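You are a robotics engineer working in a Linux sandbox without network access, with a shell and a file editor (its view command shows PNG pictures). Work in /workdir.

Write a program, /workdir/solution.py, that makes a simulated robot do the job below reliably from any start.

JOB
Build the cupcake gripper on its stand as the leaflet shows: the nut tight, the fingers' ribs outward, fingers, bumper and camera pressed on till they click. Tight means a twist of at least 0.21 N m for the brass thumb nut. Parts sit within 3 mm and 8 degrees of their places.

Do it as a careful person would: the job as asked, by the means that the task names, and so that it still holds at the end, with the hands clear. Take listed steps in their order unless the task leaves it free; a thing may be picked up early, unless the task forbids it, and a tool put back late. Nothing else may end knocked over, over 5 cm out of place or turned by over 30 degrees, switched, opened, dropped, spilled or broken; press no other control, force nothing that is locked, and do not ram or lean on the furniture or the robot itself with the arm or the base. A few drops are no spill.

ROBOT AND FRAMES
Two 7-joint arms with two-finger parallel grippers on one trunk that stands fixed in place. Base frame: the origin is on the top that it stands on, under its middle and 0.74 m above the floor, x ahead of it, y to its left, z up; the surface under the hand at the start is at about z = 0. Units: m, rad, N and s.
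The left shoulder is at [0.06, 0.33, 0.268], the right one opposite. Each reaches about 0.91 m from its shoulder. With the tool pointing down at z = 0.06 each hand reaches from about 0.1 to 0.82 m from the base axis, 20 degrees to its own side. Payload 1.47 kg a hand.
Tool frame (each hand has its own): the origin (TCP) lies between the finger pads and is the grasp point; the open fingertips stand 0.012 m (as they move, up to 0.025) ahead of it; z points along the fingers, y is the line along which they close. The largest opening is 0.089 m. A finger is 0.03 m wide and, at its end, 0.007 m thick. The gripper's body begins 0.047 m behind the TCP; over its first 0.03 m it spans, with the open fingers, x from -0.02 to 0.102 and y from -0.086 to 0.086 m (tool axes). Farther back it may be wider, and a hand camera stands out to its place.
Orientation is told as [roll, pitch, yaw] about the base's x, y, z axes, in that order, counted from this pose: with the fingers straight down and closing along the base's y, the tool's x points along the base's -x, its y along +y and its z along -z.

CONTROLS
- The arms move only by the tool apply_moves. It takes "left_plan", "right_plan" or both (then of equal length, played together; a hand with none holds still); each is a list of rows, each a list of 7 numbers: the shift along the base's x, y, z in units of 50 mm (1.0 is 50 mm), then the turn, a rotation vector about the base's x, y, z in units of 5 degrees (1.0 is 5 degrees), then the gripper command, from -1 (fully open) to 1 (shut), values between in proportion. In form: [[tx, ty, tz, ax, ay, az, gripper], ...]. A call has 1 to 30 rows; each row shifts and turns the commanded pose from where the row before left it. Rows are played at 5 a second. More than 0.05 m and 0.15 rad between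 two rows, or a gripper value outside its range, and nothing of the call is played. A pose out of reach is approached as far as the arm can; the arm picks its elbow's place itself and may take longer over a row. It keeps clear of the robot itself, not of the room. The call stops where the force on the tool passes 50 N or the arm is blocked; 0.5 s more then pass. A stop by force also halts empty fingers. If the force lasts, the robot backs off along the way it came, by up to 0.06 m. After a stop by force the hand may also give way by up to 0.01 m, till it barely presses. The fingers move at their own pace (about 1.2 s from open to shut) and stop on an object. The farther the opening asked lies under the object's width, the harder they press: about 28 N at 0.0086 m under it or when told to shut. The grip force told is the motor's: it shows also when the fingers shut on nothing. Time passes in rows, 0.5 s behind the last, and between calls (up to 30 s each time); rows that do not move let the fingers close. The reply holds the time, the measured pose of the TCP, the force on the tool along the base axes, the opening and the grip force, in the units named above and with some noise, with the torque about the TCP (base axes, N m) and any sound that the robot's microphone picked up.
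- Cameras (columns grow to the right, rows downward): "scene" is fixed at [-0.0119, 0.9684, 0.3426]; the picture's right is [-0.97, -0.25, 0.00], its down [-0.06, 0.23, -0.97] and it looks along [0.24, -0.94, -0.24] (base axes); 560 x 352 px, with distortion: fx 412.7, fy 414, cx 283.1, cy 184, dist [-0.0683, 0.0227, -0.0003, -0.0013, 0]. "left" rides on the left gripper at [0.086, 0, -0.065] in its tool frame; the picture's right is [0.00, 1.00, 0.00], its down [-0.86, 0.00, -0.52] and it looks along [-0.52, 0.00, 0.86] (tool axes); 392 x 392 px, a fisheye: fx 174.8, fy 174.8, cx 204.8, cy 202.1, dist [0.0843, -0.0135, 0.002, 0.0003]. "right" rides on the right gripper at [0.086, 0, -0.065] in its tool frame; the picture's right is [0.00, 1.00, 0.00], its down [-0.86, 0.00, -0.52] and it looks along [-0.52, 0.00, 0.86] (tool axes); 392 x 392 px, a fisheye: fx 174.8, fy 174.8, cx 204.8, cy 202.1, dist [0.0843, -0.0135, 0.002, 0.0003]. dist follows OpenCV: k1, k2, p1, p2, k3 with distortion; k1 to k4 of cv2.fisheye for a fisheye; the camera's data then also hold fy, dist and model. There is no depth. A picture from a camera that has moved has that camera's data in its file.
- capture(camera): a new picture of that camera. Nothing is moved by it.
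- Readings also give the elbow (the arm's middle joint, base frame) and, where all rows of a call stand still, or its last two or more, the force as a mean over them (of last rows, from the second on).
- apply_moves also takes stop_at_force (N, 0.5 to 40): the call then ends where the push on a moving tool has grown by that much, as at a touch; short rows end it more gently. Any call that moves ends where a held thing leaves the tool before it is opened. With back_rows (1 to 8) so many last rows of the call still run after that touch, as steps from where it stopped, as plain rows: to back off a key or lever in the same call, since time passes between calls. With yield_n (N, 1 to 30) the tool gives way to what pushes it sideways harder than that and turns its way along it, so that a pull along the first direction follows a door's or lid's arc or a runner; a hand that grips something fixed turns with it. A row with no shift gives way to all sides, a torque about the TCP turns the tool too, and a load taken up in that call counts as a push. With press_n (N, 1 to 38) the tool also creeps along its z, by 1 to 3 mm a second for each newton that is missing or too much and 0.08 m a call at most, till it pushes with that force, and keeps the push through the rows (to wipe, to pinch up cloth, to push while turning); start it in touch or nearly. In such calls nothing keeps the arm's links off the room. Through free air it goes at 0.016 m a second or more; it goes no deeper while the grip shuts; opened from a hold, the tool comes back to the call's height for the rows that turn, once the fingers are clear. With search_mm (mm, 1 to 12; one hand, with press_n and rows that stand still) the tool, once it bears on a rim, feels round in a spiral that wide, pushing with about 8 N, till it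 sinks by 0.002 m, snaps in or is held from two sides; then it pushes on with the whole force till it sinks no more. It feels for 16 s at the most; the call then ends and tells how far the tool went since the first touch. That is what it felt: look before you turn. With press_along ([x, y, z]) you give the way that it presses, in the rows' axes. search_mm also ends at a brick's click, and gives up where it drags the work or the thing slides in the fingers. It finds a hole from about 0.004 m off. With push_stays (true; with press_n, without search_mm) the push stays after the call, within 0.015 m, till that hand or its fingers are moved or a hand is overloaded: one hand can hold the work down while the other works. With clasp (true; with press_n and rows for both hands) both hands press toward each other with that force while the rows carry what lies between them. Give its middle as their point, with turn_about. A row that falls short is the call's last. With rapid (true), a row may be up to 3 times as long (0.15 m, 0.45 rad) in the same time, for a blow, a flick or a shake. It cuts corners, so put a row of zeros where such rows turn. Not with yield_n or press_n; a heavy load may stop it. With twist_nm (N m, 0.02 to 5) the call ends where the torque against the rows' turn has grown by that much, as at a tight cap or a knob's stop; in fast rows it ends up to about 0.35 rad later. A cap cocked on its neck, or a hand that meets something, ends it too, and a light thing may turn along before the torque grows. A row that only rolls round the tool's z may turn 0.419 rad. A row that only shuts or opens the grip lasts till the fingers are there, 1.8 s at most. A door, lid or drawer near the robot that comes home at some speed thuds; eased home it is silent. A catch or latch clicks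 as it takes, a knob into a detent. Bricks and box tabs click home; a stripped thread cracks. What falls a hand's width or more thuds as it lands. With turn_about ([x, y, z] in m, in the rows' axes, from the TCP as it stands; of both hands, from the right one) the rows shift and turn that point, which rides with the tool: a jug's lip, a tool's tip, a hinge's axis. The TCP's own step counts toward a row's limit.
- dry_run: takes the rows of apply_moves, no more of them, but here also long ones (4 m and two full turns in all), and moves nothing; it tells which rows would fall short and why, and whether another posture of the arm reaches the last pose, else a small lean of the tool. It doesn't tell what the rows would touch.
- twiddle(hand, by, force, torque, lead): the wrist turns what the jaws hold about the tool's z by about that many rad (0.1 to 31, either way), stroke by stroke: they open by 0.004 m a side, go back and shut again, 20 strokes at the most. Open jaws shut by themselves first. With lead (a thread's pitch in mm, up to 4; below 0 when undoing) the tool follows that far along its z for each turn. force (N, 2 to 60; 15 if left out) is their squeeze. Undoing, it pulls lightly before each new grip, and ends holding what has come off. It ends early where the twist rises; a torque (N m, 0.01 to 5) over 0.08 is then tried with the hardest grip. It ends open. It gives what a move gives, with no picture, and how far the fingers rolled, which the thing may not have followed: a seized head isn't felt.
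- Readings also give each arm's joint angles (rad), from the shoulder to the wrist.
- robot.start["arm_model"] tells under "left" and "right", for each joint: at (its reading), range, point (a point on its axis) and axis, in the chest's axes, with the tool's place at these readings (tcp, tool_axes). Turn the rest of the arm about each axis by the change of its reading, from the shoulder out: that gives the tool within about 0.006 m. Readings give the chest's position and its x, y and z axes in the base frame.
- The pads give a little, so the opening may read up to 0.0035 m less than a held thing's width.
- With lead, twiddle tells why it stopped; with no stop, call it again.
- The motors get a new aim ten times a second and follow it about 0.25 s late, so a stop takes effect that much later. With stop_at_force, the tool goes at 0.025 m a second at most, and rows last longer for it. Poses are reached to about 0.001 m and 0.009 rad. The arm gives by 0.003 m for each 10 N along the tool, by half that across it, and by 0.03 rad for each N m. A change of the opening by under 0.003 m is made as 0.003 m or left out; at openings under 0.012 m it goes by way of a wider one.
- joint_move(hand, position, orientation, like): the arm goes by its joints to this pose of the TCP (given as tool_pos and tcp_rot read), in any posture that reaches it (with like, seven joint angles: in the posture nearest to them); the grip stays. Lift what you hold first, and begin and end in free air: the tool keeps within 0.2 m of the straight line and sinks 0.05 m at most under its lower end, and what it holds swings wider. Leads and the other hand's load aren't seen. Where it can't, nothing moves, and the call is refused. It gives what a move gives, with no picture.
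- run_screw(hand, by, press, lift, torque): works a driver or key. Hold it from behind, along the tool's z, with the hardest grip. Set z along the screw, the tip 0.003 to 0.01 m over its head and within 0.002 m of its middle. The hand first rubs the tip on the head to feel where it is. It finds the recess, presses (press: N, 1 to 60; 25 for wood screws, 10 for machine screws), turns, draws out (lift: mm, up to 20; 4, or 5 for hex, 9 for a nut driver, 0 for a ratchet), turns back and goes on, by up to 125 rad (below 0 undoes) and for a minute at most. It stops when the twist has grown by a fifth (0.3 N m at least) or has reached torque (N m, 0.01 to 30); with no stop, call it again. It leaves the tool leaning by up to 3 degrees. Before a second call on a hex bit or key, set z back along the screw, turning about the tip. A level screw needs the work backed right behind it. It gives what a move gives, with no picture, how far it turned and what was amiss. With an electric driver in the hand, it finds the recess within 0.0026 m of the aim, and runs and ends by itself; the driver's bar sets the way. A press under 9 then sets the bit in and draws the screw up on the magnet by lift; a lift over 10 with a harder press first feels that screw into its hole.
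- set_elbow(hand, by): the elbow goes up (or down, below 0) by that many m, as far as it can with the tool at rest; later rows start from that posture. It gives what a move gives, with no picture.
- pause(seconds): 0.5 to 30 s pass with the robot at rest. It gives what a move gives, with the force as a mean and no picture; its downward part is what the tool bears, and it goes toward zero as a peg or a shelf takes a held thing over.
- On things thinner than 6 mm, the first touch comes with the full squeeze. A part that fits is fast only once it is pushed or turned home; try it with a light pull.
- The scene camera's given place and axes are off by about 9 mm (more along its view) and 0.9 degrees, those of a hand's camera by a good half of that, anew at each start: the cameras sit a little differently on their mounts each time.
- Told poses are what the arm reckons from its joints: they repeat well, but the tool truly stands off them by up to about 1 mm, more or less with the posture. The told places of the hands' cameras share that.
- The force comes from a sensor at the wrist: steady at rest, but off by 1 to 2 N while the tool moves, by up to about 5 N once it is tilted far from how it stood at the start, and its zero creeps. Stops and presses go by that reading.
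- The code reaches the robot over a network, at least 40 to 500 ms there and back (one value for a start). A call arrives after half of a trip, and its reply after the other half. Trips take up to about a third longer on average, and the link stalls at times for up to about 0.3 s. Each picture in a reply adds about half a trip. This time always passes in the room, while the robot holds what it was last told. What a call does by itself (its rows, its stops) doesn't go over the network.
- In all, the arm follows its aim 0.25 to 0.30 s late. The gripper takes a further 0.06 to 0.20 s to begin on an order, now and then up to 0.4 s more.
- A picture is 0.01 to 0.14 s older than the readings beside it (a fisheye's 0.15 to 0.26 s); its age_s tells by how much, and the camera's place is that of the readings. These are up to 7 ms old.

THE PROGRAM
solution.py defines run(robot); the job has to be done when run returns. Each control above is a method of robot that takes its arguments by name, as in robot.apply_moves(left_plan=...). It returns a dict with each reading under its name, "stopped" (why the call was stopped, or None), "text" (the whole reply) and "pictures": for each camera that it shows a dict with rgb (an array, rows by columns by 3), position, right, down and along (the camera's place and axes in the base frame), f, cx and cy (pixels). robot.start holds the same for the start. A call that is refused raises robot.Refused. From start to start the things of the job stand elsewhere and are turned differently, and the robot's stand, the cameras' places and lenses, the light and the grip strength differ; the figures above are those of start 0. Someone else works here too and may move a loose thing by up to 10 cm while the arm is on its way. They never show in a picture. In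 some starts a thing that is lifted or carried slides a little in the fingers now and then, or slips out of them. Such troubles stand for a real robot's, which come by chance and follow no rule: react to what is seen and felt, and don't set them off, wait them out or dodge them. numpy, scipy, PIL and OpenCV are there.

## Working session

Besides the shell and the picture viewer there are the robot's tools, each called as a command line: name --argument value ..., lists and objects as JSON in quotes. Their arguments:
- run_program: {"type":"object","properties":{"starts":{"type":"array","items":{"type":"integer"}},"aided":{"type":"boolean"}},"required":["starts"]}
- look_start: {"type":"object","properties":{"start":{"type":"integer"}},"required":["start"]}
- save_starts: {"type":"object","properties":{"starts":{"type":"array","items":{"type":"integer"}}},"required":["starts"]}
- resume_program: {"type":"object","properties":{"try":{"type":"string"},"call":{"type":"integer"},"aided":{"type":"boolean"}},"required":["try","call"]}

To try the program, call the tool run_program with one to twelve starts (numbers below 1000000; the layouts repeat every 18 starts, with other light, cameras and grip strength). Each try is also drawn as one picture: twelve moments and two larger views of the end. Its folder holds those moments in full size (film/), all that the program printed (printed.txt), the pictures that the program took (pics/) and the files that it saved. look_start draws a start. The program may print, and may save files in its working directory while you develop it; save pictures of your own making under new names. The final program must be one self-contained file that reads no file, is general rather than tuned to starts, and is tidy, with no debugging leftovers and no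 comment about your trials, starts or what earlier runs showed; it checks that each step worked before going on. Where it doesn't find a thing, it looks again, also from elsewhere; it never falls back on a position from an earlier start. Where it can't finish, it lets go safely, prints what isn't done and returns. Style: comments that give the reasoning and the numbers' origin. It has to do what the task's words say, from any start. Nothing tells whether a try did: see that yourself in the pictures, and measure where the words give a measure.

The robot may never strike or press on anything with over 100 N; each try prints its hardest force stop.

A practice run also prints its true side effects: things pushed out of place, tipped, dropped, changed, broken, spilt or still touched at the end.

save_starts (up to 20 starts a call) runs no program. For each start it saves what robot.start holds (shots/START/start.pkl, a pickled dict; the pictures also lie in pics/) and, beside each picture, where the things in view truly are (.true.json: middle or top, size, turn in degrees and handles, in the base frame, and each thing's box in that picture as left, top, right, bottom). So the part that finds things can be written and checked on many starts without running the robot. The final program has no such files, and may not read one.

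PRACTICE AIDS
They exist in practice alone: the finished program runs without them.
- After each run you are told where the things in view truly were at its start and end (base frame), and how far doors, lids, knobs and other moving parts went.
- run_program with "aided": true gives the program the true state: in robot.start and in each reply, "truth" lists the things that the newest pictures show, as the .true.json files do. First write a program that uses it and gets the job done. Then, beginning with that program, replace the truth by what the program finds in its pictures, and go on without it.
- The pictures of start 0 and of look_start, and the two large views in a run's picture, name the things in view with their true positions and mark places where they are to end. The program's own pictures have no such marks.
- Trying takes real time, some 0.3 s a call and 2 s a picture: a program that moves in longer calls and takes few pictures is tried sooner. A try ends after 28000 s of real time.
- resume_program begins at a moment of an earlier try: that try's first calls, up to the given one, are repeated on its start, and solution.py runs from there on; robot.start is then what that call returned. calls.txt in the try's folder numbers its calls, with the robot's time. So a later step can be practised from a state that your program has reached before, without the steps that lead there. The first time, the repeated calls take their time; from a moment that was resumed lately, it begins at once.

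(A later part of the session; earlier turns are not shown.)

run_program --starts '[90,91,92,93,94,95,96,97]' --aided true

```text
start 90: the program ran to its end; ended at 2280 s after 1104 calls; force stops 0; side effects: none; picture: runs/040_start90/film.png
truly, at the start (base frame, m): orange cross hub middle [0.393, 0.222, 0.008], turned 82.0 degrees; white finger mount middle [0.118, 0.465, 0.019], turned -123.0 degrees; white finger mount middle [0.351, 0.345, 0.019], turned 111.0 degrees; white finger mount middle [0.454, 0.088, 0.019], turned 90.0 degrees; white finger mount middle [0.196, 0.14, 0.019], turned 57.0 degrees; red clamp disc middle [0.116, -0.035, 0.005], turned -21.0 degrees; brass thumb nut middle [0.506, -0.17, 0.008], turned 98.0 degrees; green palm bumper middle [0.423, -0.167, 0.009], turned 175.0 degrees; black camera middle [0.429, -0.019, 0.012], turned -115.0 degrees; blue finger middle [0.129, 0.041, 0.011], turned -88.0 degrees; blue finger middle [0.351, -0.359, 0.011], turned 60.0 degrees; blue finger middle [0.33, -0.051, 0.011], turned -160.0 degrees; blue finger middle [0.216, -0.102, 0.011], turned 107.0 degrees; cupcake gripper leaflet middle [0.608, 0.083, 0.133], turned -90.0 degrees; parts board middle [0.25, 0.305, 0.008], turned -90.0 degrees
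truly, at the end (base frame, m): orange cross hub middle [0.34, 0.071, 0.074], turned 89.0 degrees; white finger mount middle [0.34, 0.029, 0.087], turned -91.0 degrees; white finger mount middle [0.341, 0.112, 0.087], turned 90.0 degrees; white finger mount middle [0.382, 0.07, 0.087], turned 0.0 degrees; white finger mount middle [0.299, 0.071, 0.087], turned -180.0 degrees; red clamp disc middle [0.34, 0.07, 0.091], turned 20.0 degrees; green palm bumper middle [0.34, 0.07, 0.123], turned 140.0 degrees; black camera middle [0.284, 0.014, 0.062], turned -15.0 degrees; blue finger middle [0.383, 0.07, 0.136], turned -1.0 degrees; blue finger middle [0.299, 0.071, 0.136], turned 180.0 degrees; blue finger middle [0.341, 0.113, 0.136], turned 90.0 degrees; blue finger middle [0.34, 0.028, 0.136], turned -91.0 degrees
[70] Trying again: FORCED mount tumble [379.0, -220.0, 16.0] tilt 141.
[89] Trying again: FORCED mount tumble [271.0, -291.0, 16.0] tilt 141.
[146] Trying again: there is less room at the mount than it seemed.
[440] Trying again: FORCED bumper plate [273.0, 129.0, 21.0] tilt 0.
[721] Trying again: the bumper is not where it was.
[810] Trying again: FORCED finger tumble [454.0, 465.0, 13.0] tilt 88.
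[1099] The gripper is built.
[1103] calls 1103 pics 169 cpu 366

start 91: the program ran to its end; ended at 2445 s after 991 calls; force stops 0; side effects: none; picture: runs/040_start91/film.png
truly, at the start (base frame, m): orange cross hub middle [0.39, 0.084, 0.008], turned 6.0 degrees; white finger mount middle [0.297, 0.208, 0.02], turned 164.0 degrees; white finger mount middle [0.111, 0.196, 0.019], turned -23.0 degrees; white finger mount middle [0.138, 0.065, 0.019], turned -90.0 degrees; white finger mount middle [0.341, -0.189, 0.019], turned 126.0 degrees; red clamp disc middle [0.183, -0.14, 0.005], turned 10.0 degrees; brass thumb nut middle [0.278, -0.353, 0.008], turned -50.0 degrees; green palm bumper middle [0.363, -0.363, 0.009], turned 161.0 degrees; black camera middle [0.479, -0.053, 0.012], turned 155.0 degrees; blue finger middle [0.221, -0.002, 0.011], turned 57.0 degrees; blue finger middle [0.331, -0.255, 0.011], turned 74.0 degrees; blue finger middle [0.209, -0.489, 0.011], turned -79.0 degrees; blue finger middle [0.429, -0.388, 0.011], turned 157.0 degrees; cupcake gripper leaflet middle [0.603, -0.077, 0.133], turned -91.0 degrees; parts board middle [0.25, 0.155, 0.008], turned -90.0 degrees
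truly, at the end (base frame, m): orange cross hub middle [0.34, -0.08, 0.074], turned 1.0 degrees; white finger mount middle [0.299, -0.081, 0.087], turned -180.0 degrees; white finger mount middle [0.382, -0.08, 0.087], turned 1.0 degrees; white finger mount middle [0.341, -0.122, 0.087], turned -89.0 degrees; white finger mount middle [0.339, -0.039, 0.087], turned 92.0 degrees; red clamp disc middle [0.34, -0.08, 0.091], turned -81.0 degrees; green palm bumper middle [0.34, -0.08, 0.123], turned -155.0 degrees; black camera middle [0.284, -0.136, 0.062], turned 61.0 degrees; blue finger middle [0.341, -0.123, 0.136], turned -89.0 degrees; blue finger middle [0.383, -0.08, 0.136], turned 1.0 degrees; blue finger middle [0.339, -0.038, 0.136], turned 91.0 degrees; blue finger middle [0.298, -0.081, 0.136], turned -180.0 degrees
[119] Trying again: the mount is not where it was.
[152] Trying again: FORCED mount board [266.0, 244.0, 34.0] tilt 0.
[236] Trying again: the jaws shut to 0.0 mm on the mount.
[565] Trying again: FORCED disc tumble [392.0, 168.0, 5.0] tilt 0.
[987] The gripper is built.
[991] calls 991 pics 156 cpu 237

start 92: the program ran to its end; ended at 1811 s after 793 calls; force stops 0; side effects: none; picture: runs/040_start92/film.png
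truly, at the start (base frame, m): orange cross hub middle [0.431, 0.274, 0.008], turned 175.0 degrees; white finger mount middle [0.167, 0.207, 0.019], turned 114.0 degrees; white finger mount middle [0.143, 0.018, 0.019], turned 32.0 degrees; white finger mount middle [0.361, -0.123, 0.019], turned -173.0 degrees; white finger mount middle [0.396, 0.146, 0.019], turned 39.0 degrees; red clamp disc middle [0.273, -0.138, 0.005], turned 85.0 degrees; brass thumb nut middle [0.418, -0.353, 0.008], turned 144.0 degrees; green palm bumper middle [0.371, -0.174, 0.009], turned -104.0 degrees; black camera middle [0.396, -0.47, 0.012], turned -48.0 degrees; blue finger middle [0.186, -0.277, 0.011], turned 52.0 degrees; blue finger middle [0.365, -0.257, 0.011], turned -151.0 degrees; blue finger middle [0.458, -0.02, 0.011], turned -20.0 degrees; blue finger middle [0.125, -0.159, 0.011], turned 117.0 degrees; cupcake gripper leaflet middle [0.607, -0.035, 0.133], turned -91.0 degrees; parts board middle [0.25, 0.205, 0.008], turned -90.0 degrees
truly, at the end (base frame, m): orange cross hub middle [0.34, -0.03, 0.074], turned 179.0 degrees; white finger mount middle [0.298, -0.029, 0.087], turned 177.0 degrees; white finger mount middle [0.382, -0.031, 0.087], turned -1.0 degrees; white finger mount middle [0.34, -0.072, 0.087], turned -91.0 degrees; white finger mount middle [0.342, 0.011, 0.087], turned 89.0 degrees; red clamp disc middle [0.34, -0.03, 0.091], turned 129.0 degrees; green palm bumper middle [0.34, -0.03, 0.123], turned -89.0 degrees; black camera middle [0.284, -0.086, 0.062], turned 106.0 degrees; blue finger middle [0.298, -0.029, 0.136], turned 179.0 degrees; blue finger middle [0.34, -0.073, 0.136], turned -92.0 degrees; blue finger middle [0.342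, 0.012, 0.136], turned 88.0 degrees; blue finger middle [0.383, -0.031, 0.136], turned -2.0 degrees
[78] Trying again: FORCED mount plate [393.0, -101.0, 32.0] tilt 0.
[93] Trying again: the hand touched something on its way in.
[113] Trying again: the hand touched something on its way in.
[142] Trying again: FORCED mount board [356.0, 156.0, 12.0] tilt 90.
[170] Trying again: FORCED mount tumble [220.0, -476.0, 20.0] tilt 57.
[273] Trying again: the mount is not where it was.
[277] Trying again: the mount is not where it was.
[290] Trying again: the jaws shut to 28.8 mm on the mount.
[299] Trying again: the jaws shut to 28.8 mm on the mount.
[303] Trying again: the mount is not where it was.
[313] Trying again: the jaws shut to 28.8 mm on the mount.
[316] Trying again: the mount is not where it was.
[319] Trying again: the mount is not where it was.
[332] Trying again: the jaws shut to 28.8 mm on the mount.
[505] Trying again: FORCED finger tumble [555.0, -267.0, 11.0] tilt 92.
[788] The gripper is built.
[793] calls 793 pics 118 cpu 144

start 93: the program ran to its end; ended at 2586 s after 1086 calls; force stops 0; side effects: none; picture: runs/040_start93/film.png
truly, at the start (base frame, m): orange cross hub middle [0.407, 0.241, 0.008], turned 105.0 degrees; white finger mount middle [0.266, 0.167, 0.019], turned 22.0 degrees; white finger mount middle [0.41, 0.389, 0.019], turned -117.0 degrees; white finger mount middle [0.104, 0.133, 0.019], turned -178.0 degrees; white finger mount middle [0.18, 0.076, 0.019], turned -159.0 degrees; red clamp disc middle [0.248, -0.075, 0.005], turned 20.0 degrees; brass thumb nut middle [0.424, -0.03, 0.008], turned 177.0 degrees; green palm bumper middle [0.123, -0.016, 0.009], turned 80.0 degrees; black camera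 middle [0.224, 0.014, 0.012], turned -171.0 degrees; blue finger middle [0.212, -0.158, 0.011], turned 64.0 degrees; blue finger middle [0.436, -0.142, 0.011], turned -111.0 degrees; blue finger middle [0.458, 0.069, 0.011], turned -42.0 degrees; blue finger middle [0.34, -0.078, 0.011], turned -179.0 degrees; cupcake gripper leaflet middle [0.609, 0.07, 0.133], turned -90.0 degrees; parts board middle [0.25, 0.305, 0.008], turned -90.0 degrees
truly, at the end (base frame, m): orange cross hub middle [0.34, 0.07, 0.074], turned 89.0 degrees; white finger mount middle [0.382, 0.069, 0.087], turned -1.0 degrees; white finger mount middle [0.34, 0.112, 0.087], turned 89.0 degrees; white finger mount middle [0.299, 0.07, 0.087], turned 180.0 degrees; white finger mount middle [0.339, 0.028, 0.087], turned -91.0 degrees; red clamp disc middle [0.34, 0.07, 0.091], turned 34.0 degrees; brass thumb nut middle [0.34, 0.07, 0.104], turned 150.0 degrees; green palm bumper middle [0.34, 0.07, 0.123], turned -54.0 degrees; black camera middle [0.284, 0.014, 0.062], turned -33.0 degrees; blue finger middle [0.34, 0.113, 0.136], turned 89.0 degrees; blue finger middle [0.383, 0.069, 0.136], turned -1.0 degrees; blue finger middle [0.339, 0.027, 0.136], turned -91.0 degrees; blue finger middle [0.298, 0.07, 0.136], turned 179.0 degrees
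[98] Trying again: FORCED mount board [235.0, 262.0, 34.0] tilt 0.
[512] Trying again: FORCED bumper board [272.0, 218.0, 24.0] tilt 0.
[1031] Trying again: FORCED camera tumble [310.0, -199.0, 22.0] tilt 0.
[1082] The gripper is built.
[1086] calls 1086 pics 185 cpu 489

start 94: the program ran to its end; ended at 1147 s after 595 calls; force stops 0; side effects: none; picture: runs/040_start94/film.png
truly, at the start (base frame, m): orange cross hub middle [0.401, 0.194, 0.008], turned -44.0 degrees; white finger mount middle [0.172, 0.146, 0.019], turned -104.0 degrees; white finger mount middle [0.125, -0.099, 0.019], turned -177.0 degrees; white finger mount middle [0.25, -0.139, 0.019], turned 116.0 degrees; white finger mount middle [0.439, -0.051, 0.019], turned 137.0 degrees; red clamp disc middle [0.23, -0.235, 0.005], turned 85.0 degrees; brass thumb nut middle [0.299, -0.232, 0.008], turned 50.0 degrees; green palm bumper middle [0.513, -0.436, 0.009], turned -125.0 degrees; black camera middle [0.377, -0.362, 0.012], turned 138.0 degrees; blue finger middle [0.21, -0.379, 0.011], turned 107.0 degrees; blue finger middle [0.474, -0.326, 0.011], turned 35.0 degrees; blue finger middle [0.212, -0.475, 0.011], turned -153.0 degrees; blue finger middle [0.416, -0.474, 0.011], turned -86.0 degrees; cupcake gripper leaflet middle [0.609, -0.049, 0.133], turned -92.0 degrees; parts board middle [0.25, 0.155, 0.008], turned -90.0 degrees
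truly, at the end (base frame, m): orange cross hub middle [0.34, -0.079, 0.074], turned -90.0 degrees; white finger mount middle [0.299, -0.079, 0.087], turned 179.0 degrees; white finger mount middle [0.339, -0.038, 0.087], turned 90.0 degrees; white finger mount middle [0.399, 0.106, 0.02], turned 149.0 degrees; red clamp disc middle [0.23, -0.235, 0.005], turned 85.0 degrees; brass thumb nut middle [0.299, -0.232, 0.008], turned 50.0 degrees; green palm bumper middle [0.513, -0.436, 0.009], turned -125.0 degrees; black camera middle [0.377, -0.362, 0.012], turned 138.0 degrees; blue finger middle [0.21, -0.379, 0.011], turned 107.0 degrees; blue finger middle [0.474, -0.326, 0.011], turned 35.0 degrees; blue finger middle [0.212, -0.475, 0.011], turned -153.0 degrees; blue finger middle [0.416, -0.474, 0.011], turned -86.0 degrees
[66] Trying again: there is less room at the mount than it seemed.
[89] Trying again: FORCED mount plate [269.0, -15.0, 32.0] tilt 0.
[128] Trying again: FORCED mount board [200.0, 178.0, 18.0] tilt 56.
[293] Trying again: the mount is not where it was.
[302] Trying again: the jaws shut to 28.3 mm on the mount.
[311] Trying again: the jaws shut to 28.9 mm on the mount.
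[318] Trying again: the mount is not where it was.
[337] Trying again: the mount is not where it was.
[348] Trying again: the jaws shut to 28.9 mm on the mount.
[353] Trying again: the mount is not where it was.
[373] Trying again: the jaws shut to 29.9 mm on the mount.
[382] Trying again: the mount is not where it was.
[385] Trying again: the mount is not where it was.
[388] Trying again: the mount is not where it was.
[400] Trying again: the jaws shut to 28.9 mm on the mount.
[419] Trying again: the jaws shut to 29.9 mm on the mount.
[423] Trying again: the mount is not where it was.
[430] Trying again: the mount is not where it was.
[436] Trying again: the mount is not where it was.
[455] Trying again: the jaws shut to 28.9 mm on the mount.
[458] Trying again: the mount is not where it was.
[467] Trying again: the jaws shut to 28.9 mm on the mount.
[470] Trying again: the mount is not where it was.
[473] Trying again: the mount is not where it was.
[491] Trying again: the jaws shut to 28.9 mm on the mount.
[503] Trying again: the mount is not where it was.
[513] Trying again: the mount is not where it was.
[533] Trying again: the jaws shut to 28.3 mm on the mount.
[551] Trying again: the jaws shut to 28.9 mm on the mount.
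[562] Trying again: the mount is not where it was.
[579] Trying again: the jaws shut to 29.9 mm on the mount.
[588] Trying again: the mount is not where it was.
[588] Not finished, since the mount would not go into its place. Left to do: fit 1 x mount, fit 1 x disc, fit 1 x nut, fit 1 x bumper, fit 4 x finger, fit 1 x camera, tighten the nut.
[593] calls 593 pics 90 cpu 129

start 95: the program ran to its end; ended at 2485 s after 1179 calls; force stops 0; side effects: none; picture: runs/040_start95/film.png
truly, at the start (base frame, m): orange cross hub middle [0.391, 0.173, 0.008], turned -110.0 degrees; white finger mount middle [0.195, 0.255, 0.019], turned 90.0 degrees; white finger mount middle [0.379, 0.344, 0.019], turned -176.0 degrees; white finger mount middle [0.279, 0.402, 0.019], turned 118.0 degrees; white finger mount middle [0.432, -0.152, 0.019], turned -23.0 degrees; red clamp disc middle [0.292, -0.162, 0.005], turned -158.0 degrees; brass thumb nut middle [0.174, -0.251, 0.008], turned -18.0 degrees; green palm bumper middle [0.267, -0.293, 0.009], turned -175.0 degrees; black camera middle [0.256, -0.386, 0.012], turned -140.0 degrees; blue finger middle [0.089, -0.14, 0.011], turned 44.0 degrees; blue finger middle [0.4, -0.34, 0.011], turned -90.0 degrees; blue finger middle [0.177, -0.05, 0.011], turned -43.0 degrees; blue finger middle [0.412, -0.443, 0.011], turned -103.0 degrees; cupcake gripper leaflet middle [0.599, -0.034, 0.133], turned -89.0 degrees; parts board middle [0.25, 0.205, 0.008], turned -90.0 degrees
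truly, at the end (base frame, m): orange cross hub middle [0.34, -0.03, 0.074], turned -90.0 degrees; white finger mount middle [0.339, 0.012, 0.087], turned 90.0 degrees; white finger mount middle [0.298, -0.031, 0.087], turned -179.0 degrees; white finger mount middle [0.34, -0.072, 0.087], turned -90.0 degrees; white finger mount middle [0.381, -0.029, 0.087], turned 1.0 degrees; red clamp disc middle [0.34, -0.03, 0.091], turned -135.0 degrees; green palm bumper middle [0.34, -0.03, 0.123], turned -161.0 degrees; black camera middle [0.284, -0.086, 0.062], turned -88.0 degrees; blue finger middle [0.382, -0.029, 0.136], turned 0.0 degrees; blue finger middle [0.34, -0.073, 0.136], turned -89.0 degrees; blue finger middle [0.339, 0.013, 0.136], turned 90.0 degrees; blue finger middle [0.297, -0.031, 0.136], turned -180.0 degrees
[113] Trying again: the jaws shut to 0.0 mm on the mount.
[217] Trying again: FORCED disc plate [411.0, -85.0, 17.0] tilt 0.
[539] Trying again: the arm fell short.
[616] Trying again: FORCED finger tumble [378.0, -197.0, 11.0] tilt 92.
[859] Trying again: FORCED camera board [249.0, 276.0, 37.0] tilt 0.
[1172] The gripper is built.
[1177] calls 1177 pics 189 cpu 249

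start 96: the program ran to its end; ended at 2471 s after 1260 calls; force stops 0; side effects: none; picture: runs/040_start96/film.png
truly, at the start (base frame, m): orange cross hub middle [0.317, 0.178, 0.008], turned 91.0 degrees; white finger mount middle [0.382, 0.295, 0.019], turned -121.0 degrees; white finger mount middle [0.201, -0.044, 0.019], turned -112.0 degrees; white finger mount middle [0.191, -0.276, 0.019], turned -40.0 degrees; white finger mount middle [0.089, 0.055, 0.019], turned 19.0 degrees; red clamp disc middle [0.292, -0.296, 0.005], turned 0.0 degrees; brass thumb nut middle [0.27, -0.194, 0.008], turned -84.0 degrees; green palm bumper middle [0.396, 0.01, 0.009], turned 50.0 degrees; black camera middle [0.163, -0.334, 0.012], turned -5.0 degrees; blue finger middle [0.294, 0.01, 0.011], turned 92.0 degrees; blue finger middle [0.084, -0.079, 0.011], turned 140.0 degrees; blue finger middle [0.396, -0.286, 0.011], turned -67.0 degrees; blue finger middle [0.386, -0.398, 0.011], turned -134.0 degrees; cupcake gripper leaflet middle [0.559, -0.08, 0.133], turned -90.0 degrees
truly, at the end (base frame, m): orange cross hub middle [0.29, -0.08, 0.074], turned 89.0 degrees; white finger mount middle [0.248, -0.08, 0.087], turned 179.0 degrees; white finger mount middle [0.331, -0.081, 0.087], turned -1.0 degrees; white finger mount middle [0.289, -0.122, 0.087], turned -91.0 degrees; white finger mount middle [0.29, -0.039, 0.087], turned 90.0 degrees; red clamp disc middle [0.29, -0.08, 0.091], turned 19.0 degrees; brass thumb nut middle [0.29, -0.08, 0.104], turned -110.0 degrees; green palm bumper middle [0.29, -0.08, 0.123], turned 40.0 degrees; black camera middle [0.234, -0.136, 0.062], turned 176.0 degrees; blue finger middle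 [0.29, -0.038, 0.136], turned 90.0 degrees; blue finger middle [0.247, -0.08, 0.136], turned 179.0 degrees; blue finger middle [0.332, -0.081, 0.136], turned -1.0 degrees; blue finger middle [0.289, -0.123, 0.136], turned -90.0 degrees
[105] Trying again: FORCED mount plate [235.0, -29.0, 32.0] tilt 0.
[182] Trying again: the arm fell short.
[194] Trying again: the arm fell short.
[211] Trying again: FORCED mount board [190.0, 223.0, 34.0] tilt 33.
[761] Trying again: FORCED finger board [179.0, 174.0, 26.0] tilt 93.
[1027] Trying again: the finger is not where it was.
[1255] The gripper is built.
[1260] calls 1260 pics 219 cpu 330

start 97: the program ran to its end; ended at 1192 s after 681 calls; force stops 0; side effects: none; picture: runs/040_start97/film.png
truly, at the start (base frame, m): orange cross hub middle [0.731, -0.082, 0.008], turned 177.0 degrees; white finger mount middle [0.874, -0.057, 0.019], turned 133.0 degrees; white finger mount middle [0.664, 0.115, 0.019], turned -169.0 degrees; white finger mount middle [0.616, 0.053, 0.019], turned 16.0 degrees; white finger mount middle [0.588, 0.158, 0.019], turned -153.0 degrees; red clamp disc middle [0.419, 0.008, 0.005], turned 18.0 degrees; brass thumb nut middle [0.36, 0.133, 0.008], turned -32.0 degrees; green palm bumper middle [0.231, 0.116, 0.009], turned 93.0 degrees; black camera middle [0.54, 0.051, 0.012], turned -2.0 degrees; blue finger middle [0.569, -0.139, 0.011], turned -84.0 degrees; blue finger middle [0.493, 0.102, 0.011], turned -119.0 degrees; blue finger middle [0.271, -0.202, 0.011], turned 47.0 degrees; blue finger middle [0.469, -0.123, 0.011], turned -174.0 degrees; cupcake gripper leaflet middle [0.623, -0.301, 0.133], turned 180.0 degrees
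truly, at the end (base frame, m): orange cross hub middle [0.57, -0.04, 0.074], turned 179.0 degrees; white finger mount middle [0.571, 0.001, 0.087], turned 89.0 degrees; white finger mount middle [0.706, 0.059, 0.034], turned -93.0 degrees; white finger mount middle [0.612, -0.042, 0.087], turned -1.0 degrees; white finger mount middle [0.528, -0.04, 0.087], turned 179.0 degrees; red clamp disc middle [0.419, 0.008, 0.005], turned 18.0 degrees; brass thumb nut middle [0.36, 0.133, 0.008], turned -32.0 degrees; green palm bumper middle [0.231, 0.116, 0.009], turned 93.0 degrees; black camera middle [0.54, 0.051, 0.012], turned -2.0 degrees; blue finger middle [0.569, -0.139, 0.011], turned -84.0 degrees; blue finger middle [0.493, 0.102, 0.011], turned -119.0 degrees; blue finger middle [0.271, -0.202, 0.011], turned 47.0 degrees; blue finger middle [0.469, -0.123, 0.011], turned -174.0 degrees
[130] Trying again: FORCED mount board [706.0, 59.0, 34.0] tilt 0.
[312] Trying again: the mount is not where it was.
[316] Trying again: the mount is not where it was.
[329] Trying again: the mount is not where it was.
[373] Trying again: the jaws shut to 0.0 mm on the mount.
[384] Trying again: the mount is not where it was.
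[402] Trying again: the mount is not where it was.
[409] Trying again: the mount is not where it was.
[412] Trying again: the mount is not where it was.
[417] Trying again: the mount is not where it was.
[422] Trying again: the mount is not where it was.
[434] Trying again: the mount is not where it was.
[438] Trying again: the mount is not where it was.
[443] Trying again: the mount is not where it was.
[484] Trying again: the mount is not where it was.
[489] Trying again: the mount is not where it was.
[496] Trying again: the mount is not where it was.
[501] Trying again: the mount is not where it was.
[504] Trying again: the mount is not where it was.
[508] Trying again: the mount is not where it was.
[564] Trying again: the mount is not where it was.
[568] Trying again: the mount is not where it was.
[571] Trying again: the mount is not where it was.
[605] Trying again: the mount is not where it was.
[622] Trying again: the mount is not where it was.
[625] Trying again: the mount is not where it was.
[628] Trying again: the mount is not where it was.
[631] Trying again: the mount is not where it was.
[659] Trying again: the mount is not where it was.
[672] Trying again: the mount is not where it was.
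[677] Trying again: the mount is not where it was.
[677] Not finished, since the mount would not go into its place. Left to do: fit 1 x mount, fit 1 x disc, fit 1 x nut, fit 1 x bumper, fit 4 x finger, fit 1 x camera, tighten the nut.
[681] calls 681 pics 123 cpu 166
```

```bash
cd /workdir; ls; ls src bak; wc -l src/*; ls runs 2>/dev/null | tail -20
```

```text
bak
dev
pics
runs
shots
solution.py
src
start0
tmp
bak:
solution_037.py
solution_037_check.py
src_023
src_024
src_026
src_032
src_033b
src_036
src_037

src:
00_head.py
10_geometry.py
20_shapes.py
25_kinds.py
30_view.py
35_fit.py
40_finders.py
45_scene.py
50_arm.py
60_plan.py
70_body.py
80_job.py
    13 src/00_head.py
   152 src/10_geometry.py
    78 src/20_shapes.py
   108 src/25_kinds.py
   170 src/30_view.py
   122 src/35_fit.py
   166 src/40_finders.py
   239 src/45_scene.py
   286 src/50_arm.py
   296 src/60_plan.py
   107 src/70_body.py
   586 src/80_job.py
  2323 total
038_start112
038_start118
039_start100
039_start101
039_start102
039_start103
039_start104
039_start105
039_start106
039_start107
039_start108
039_start109
040_start90
040_start91
040_start92
040_start93
040_start94
040_start95
040_start96
040_start97
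```

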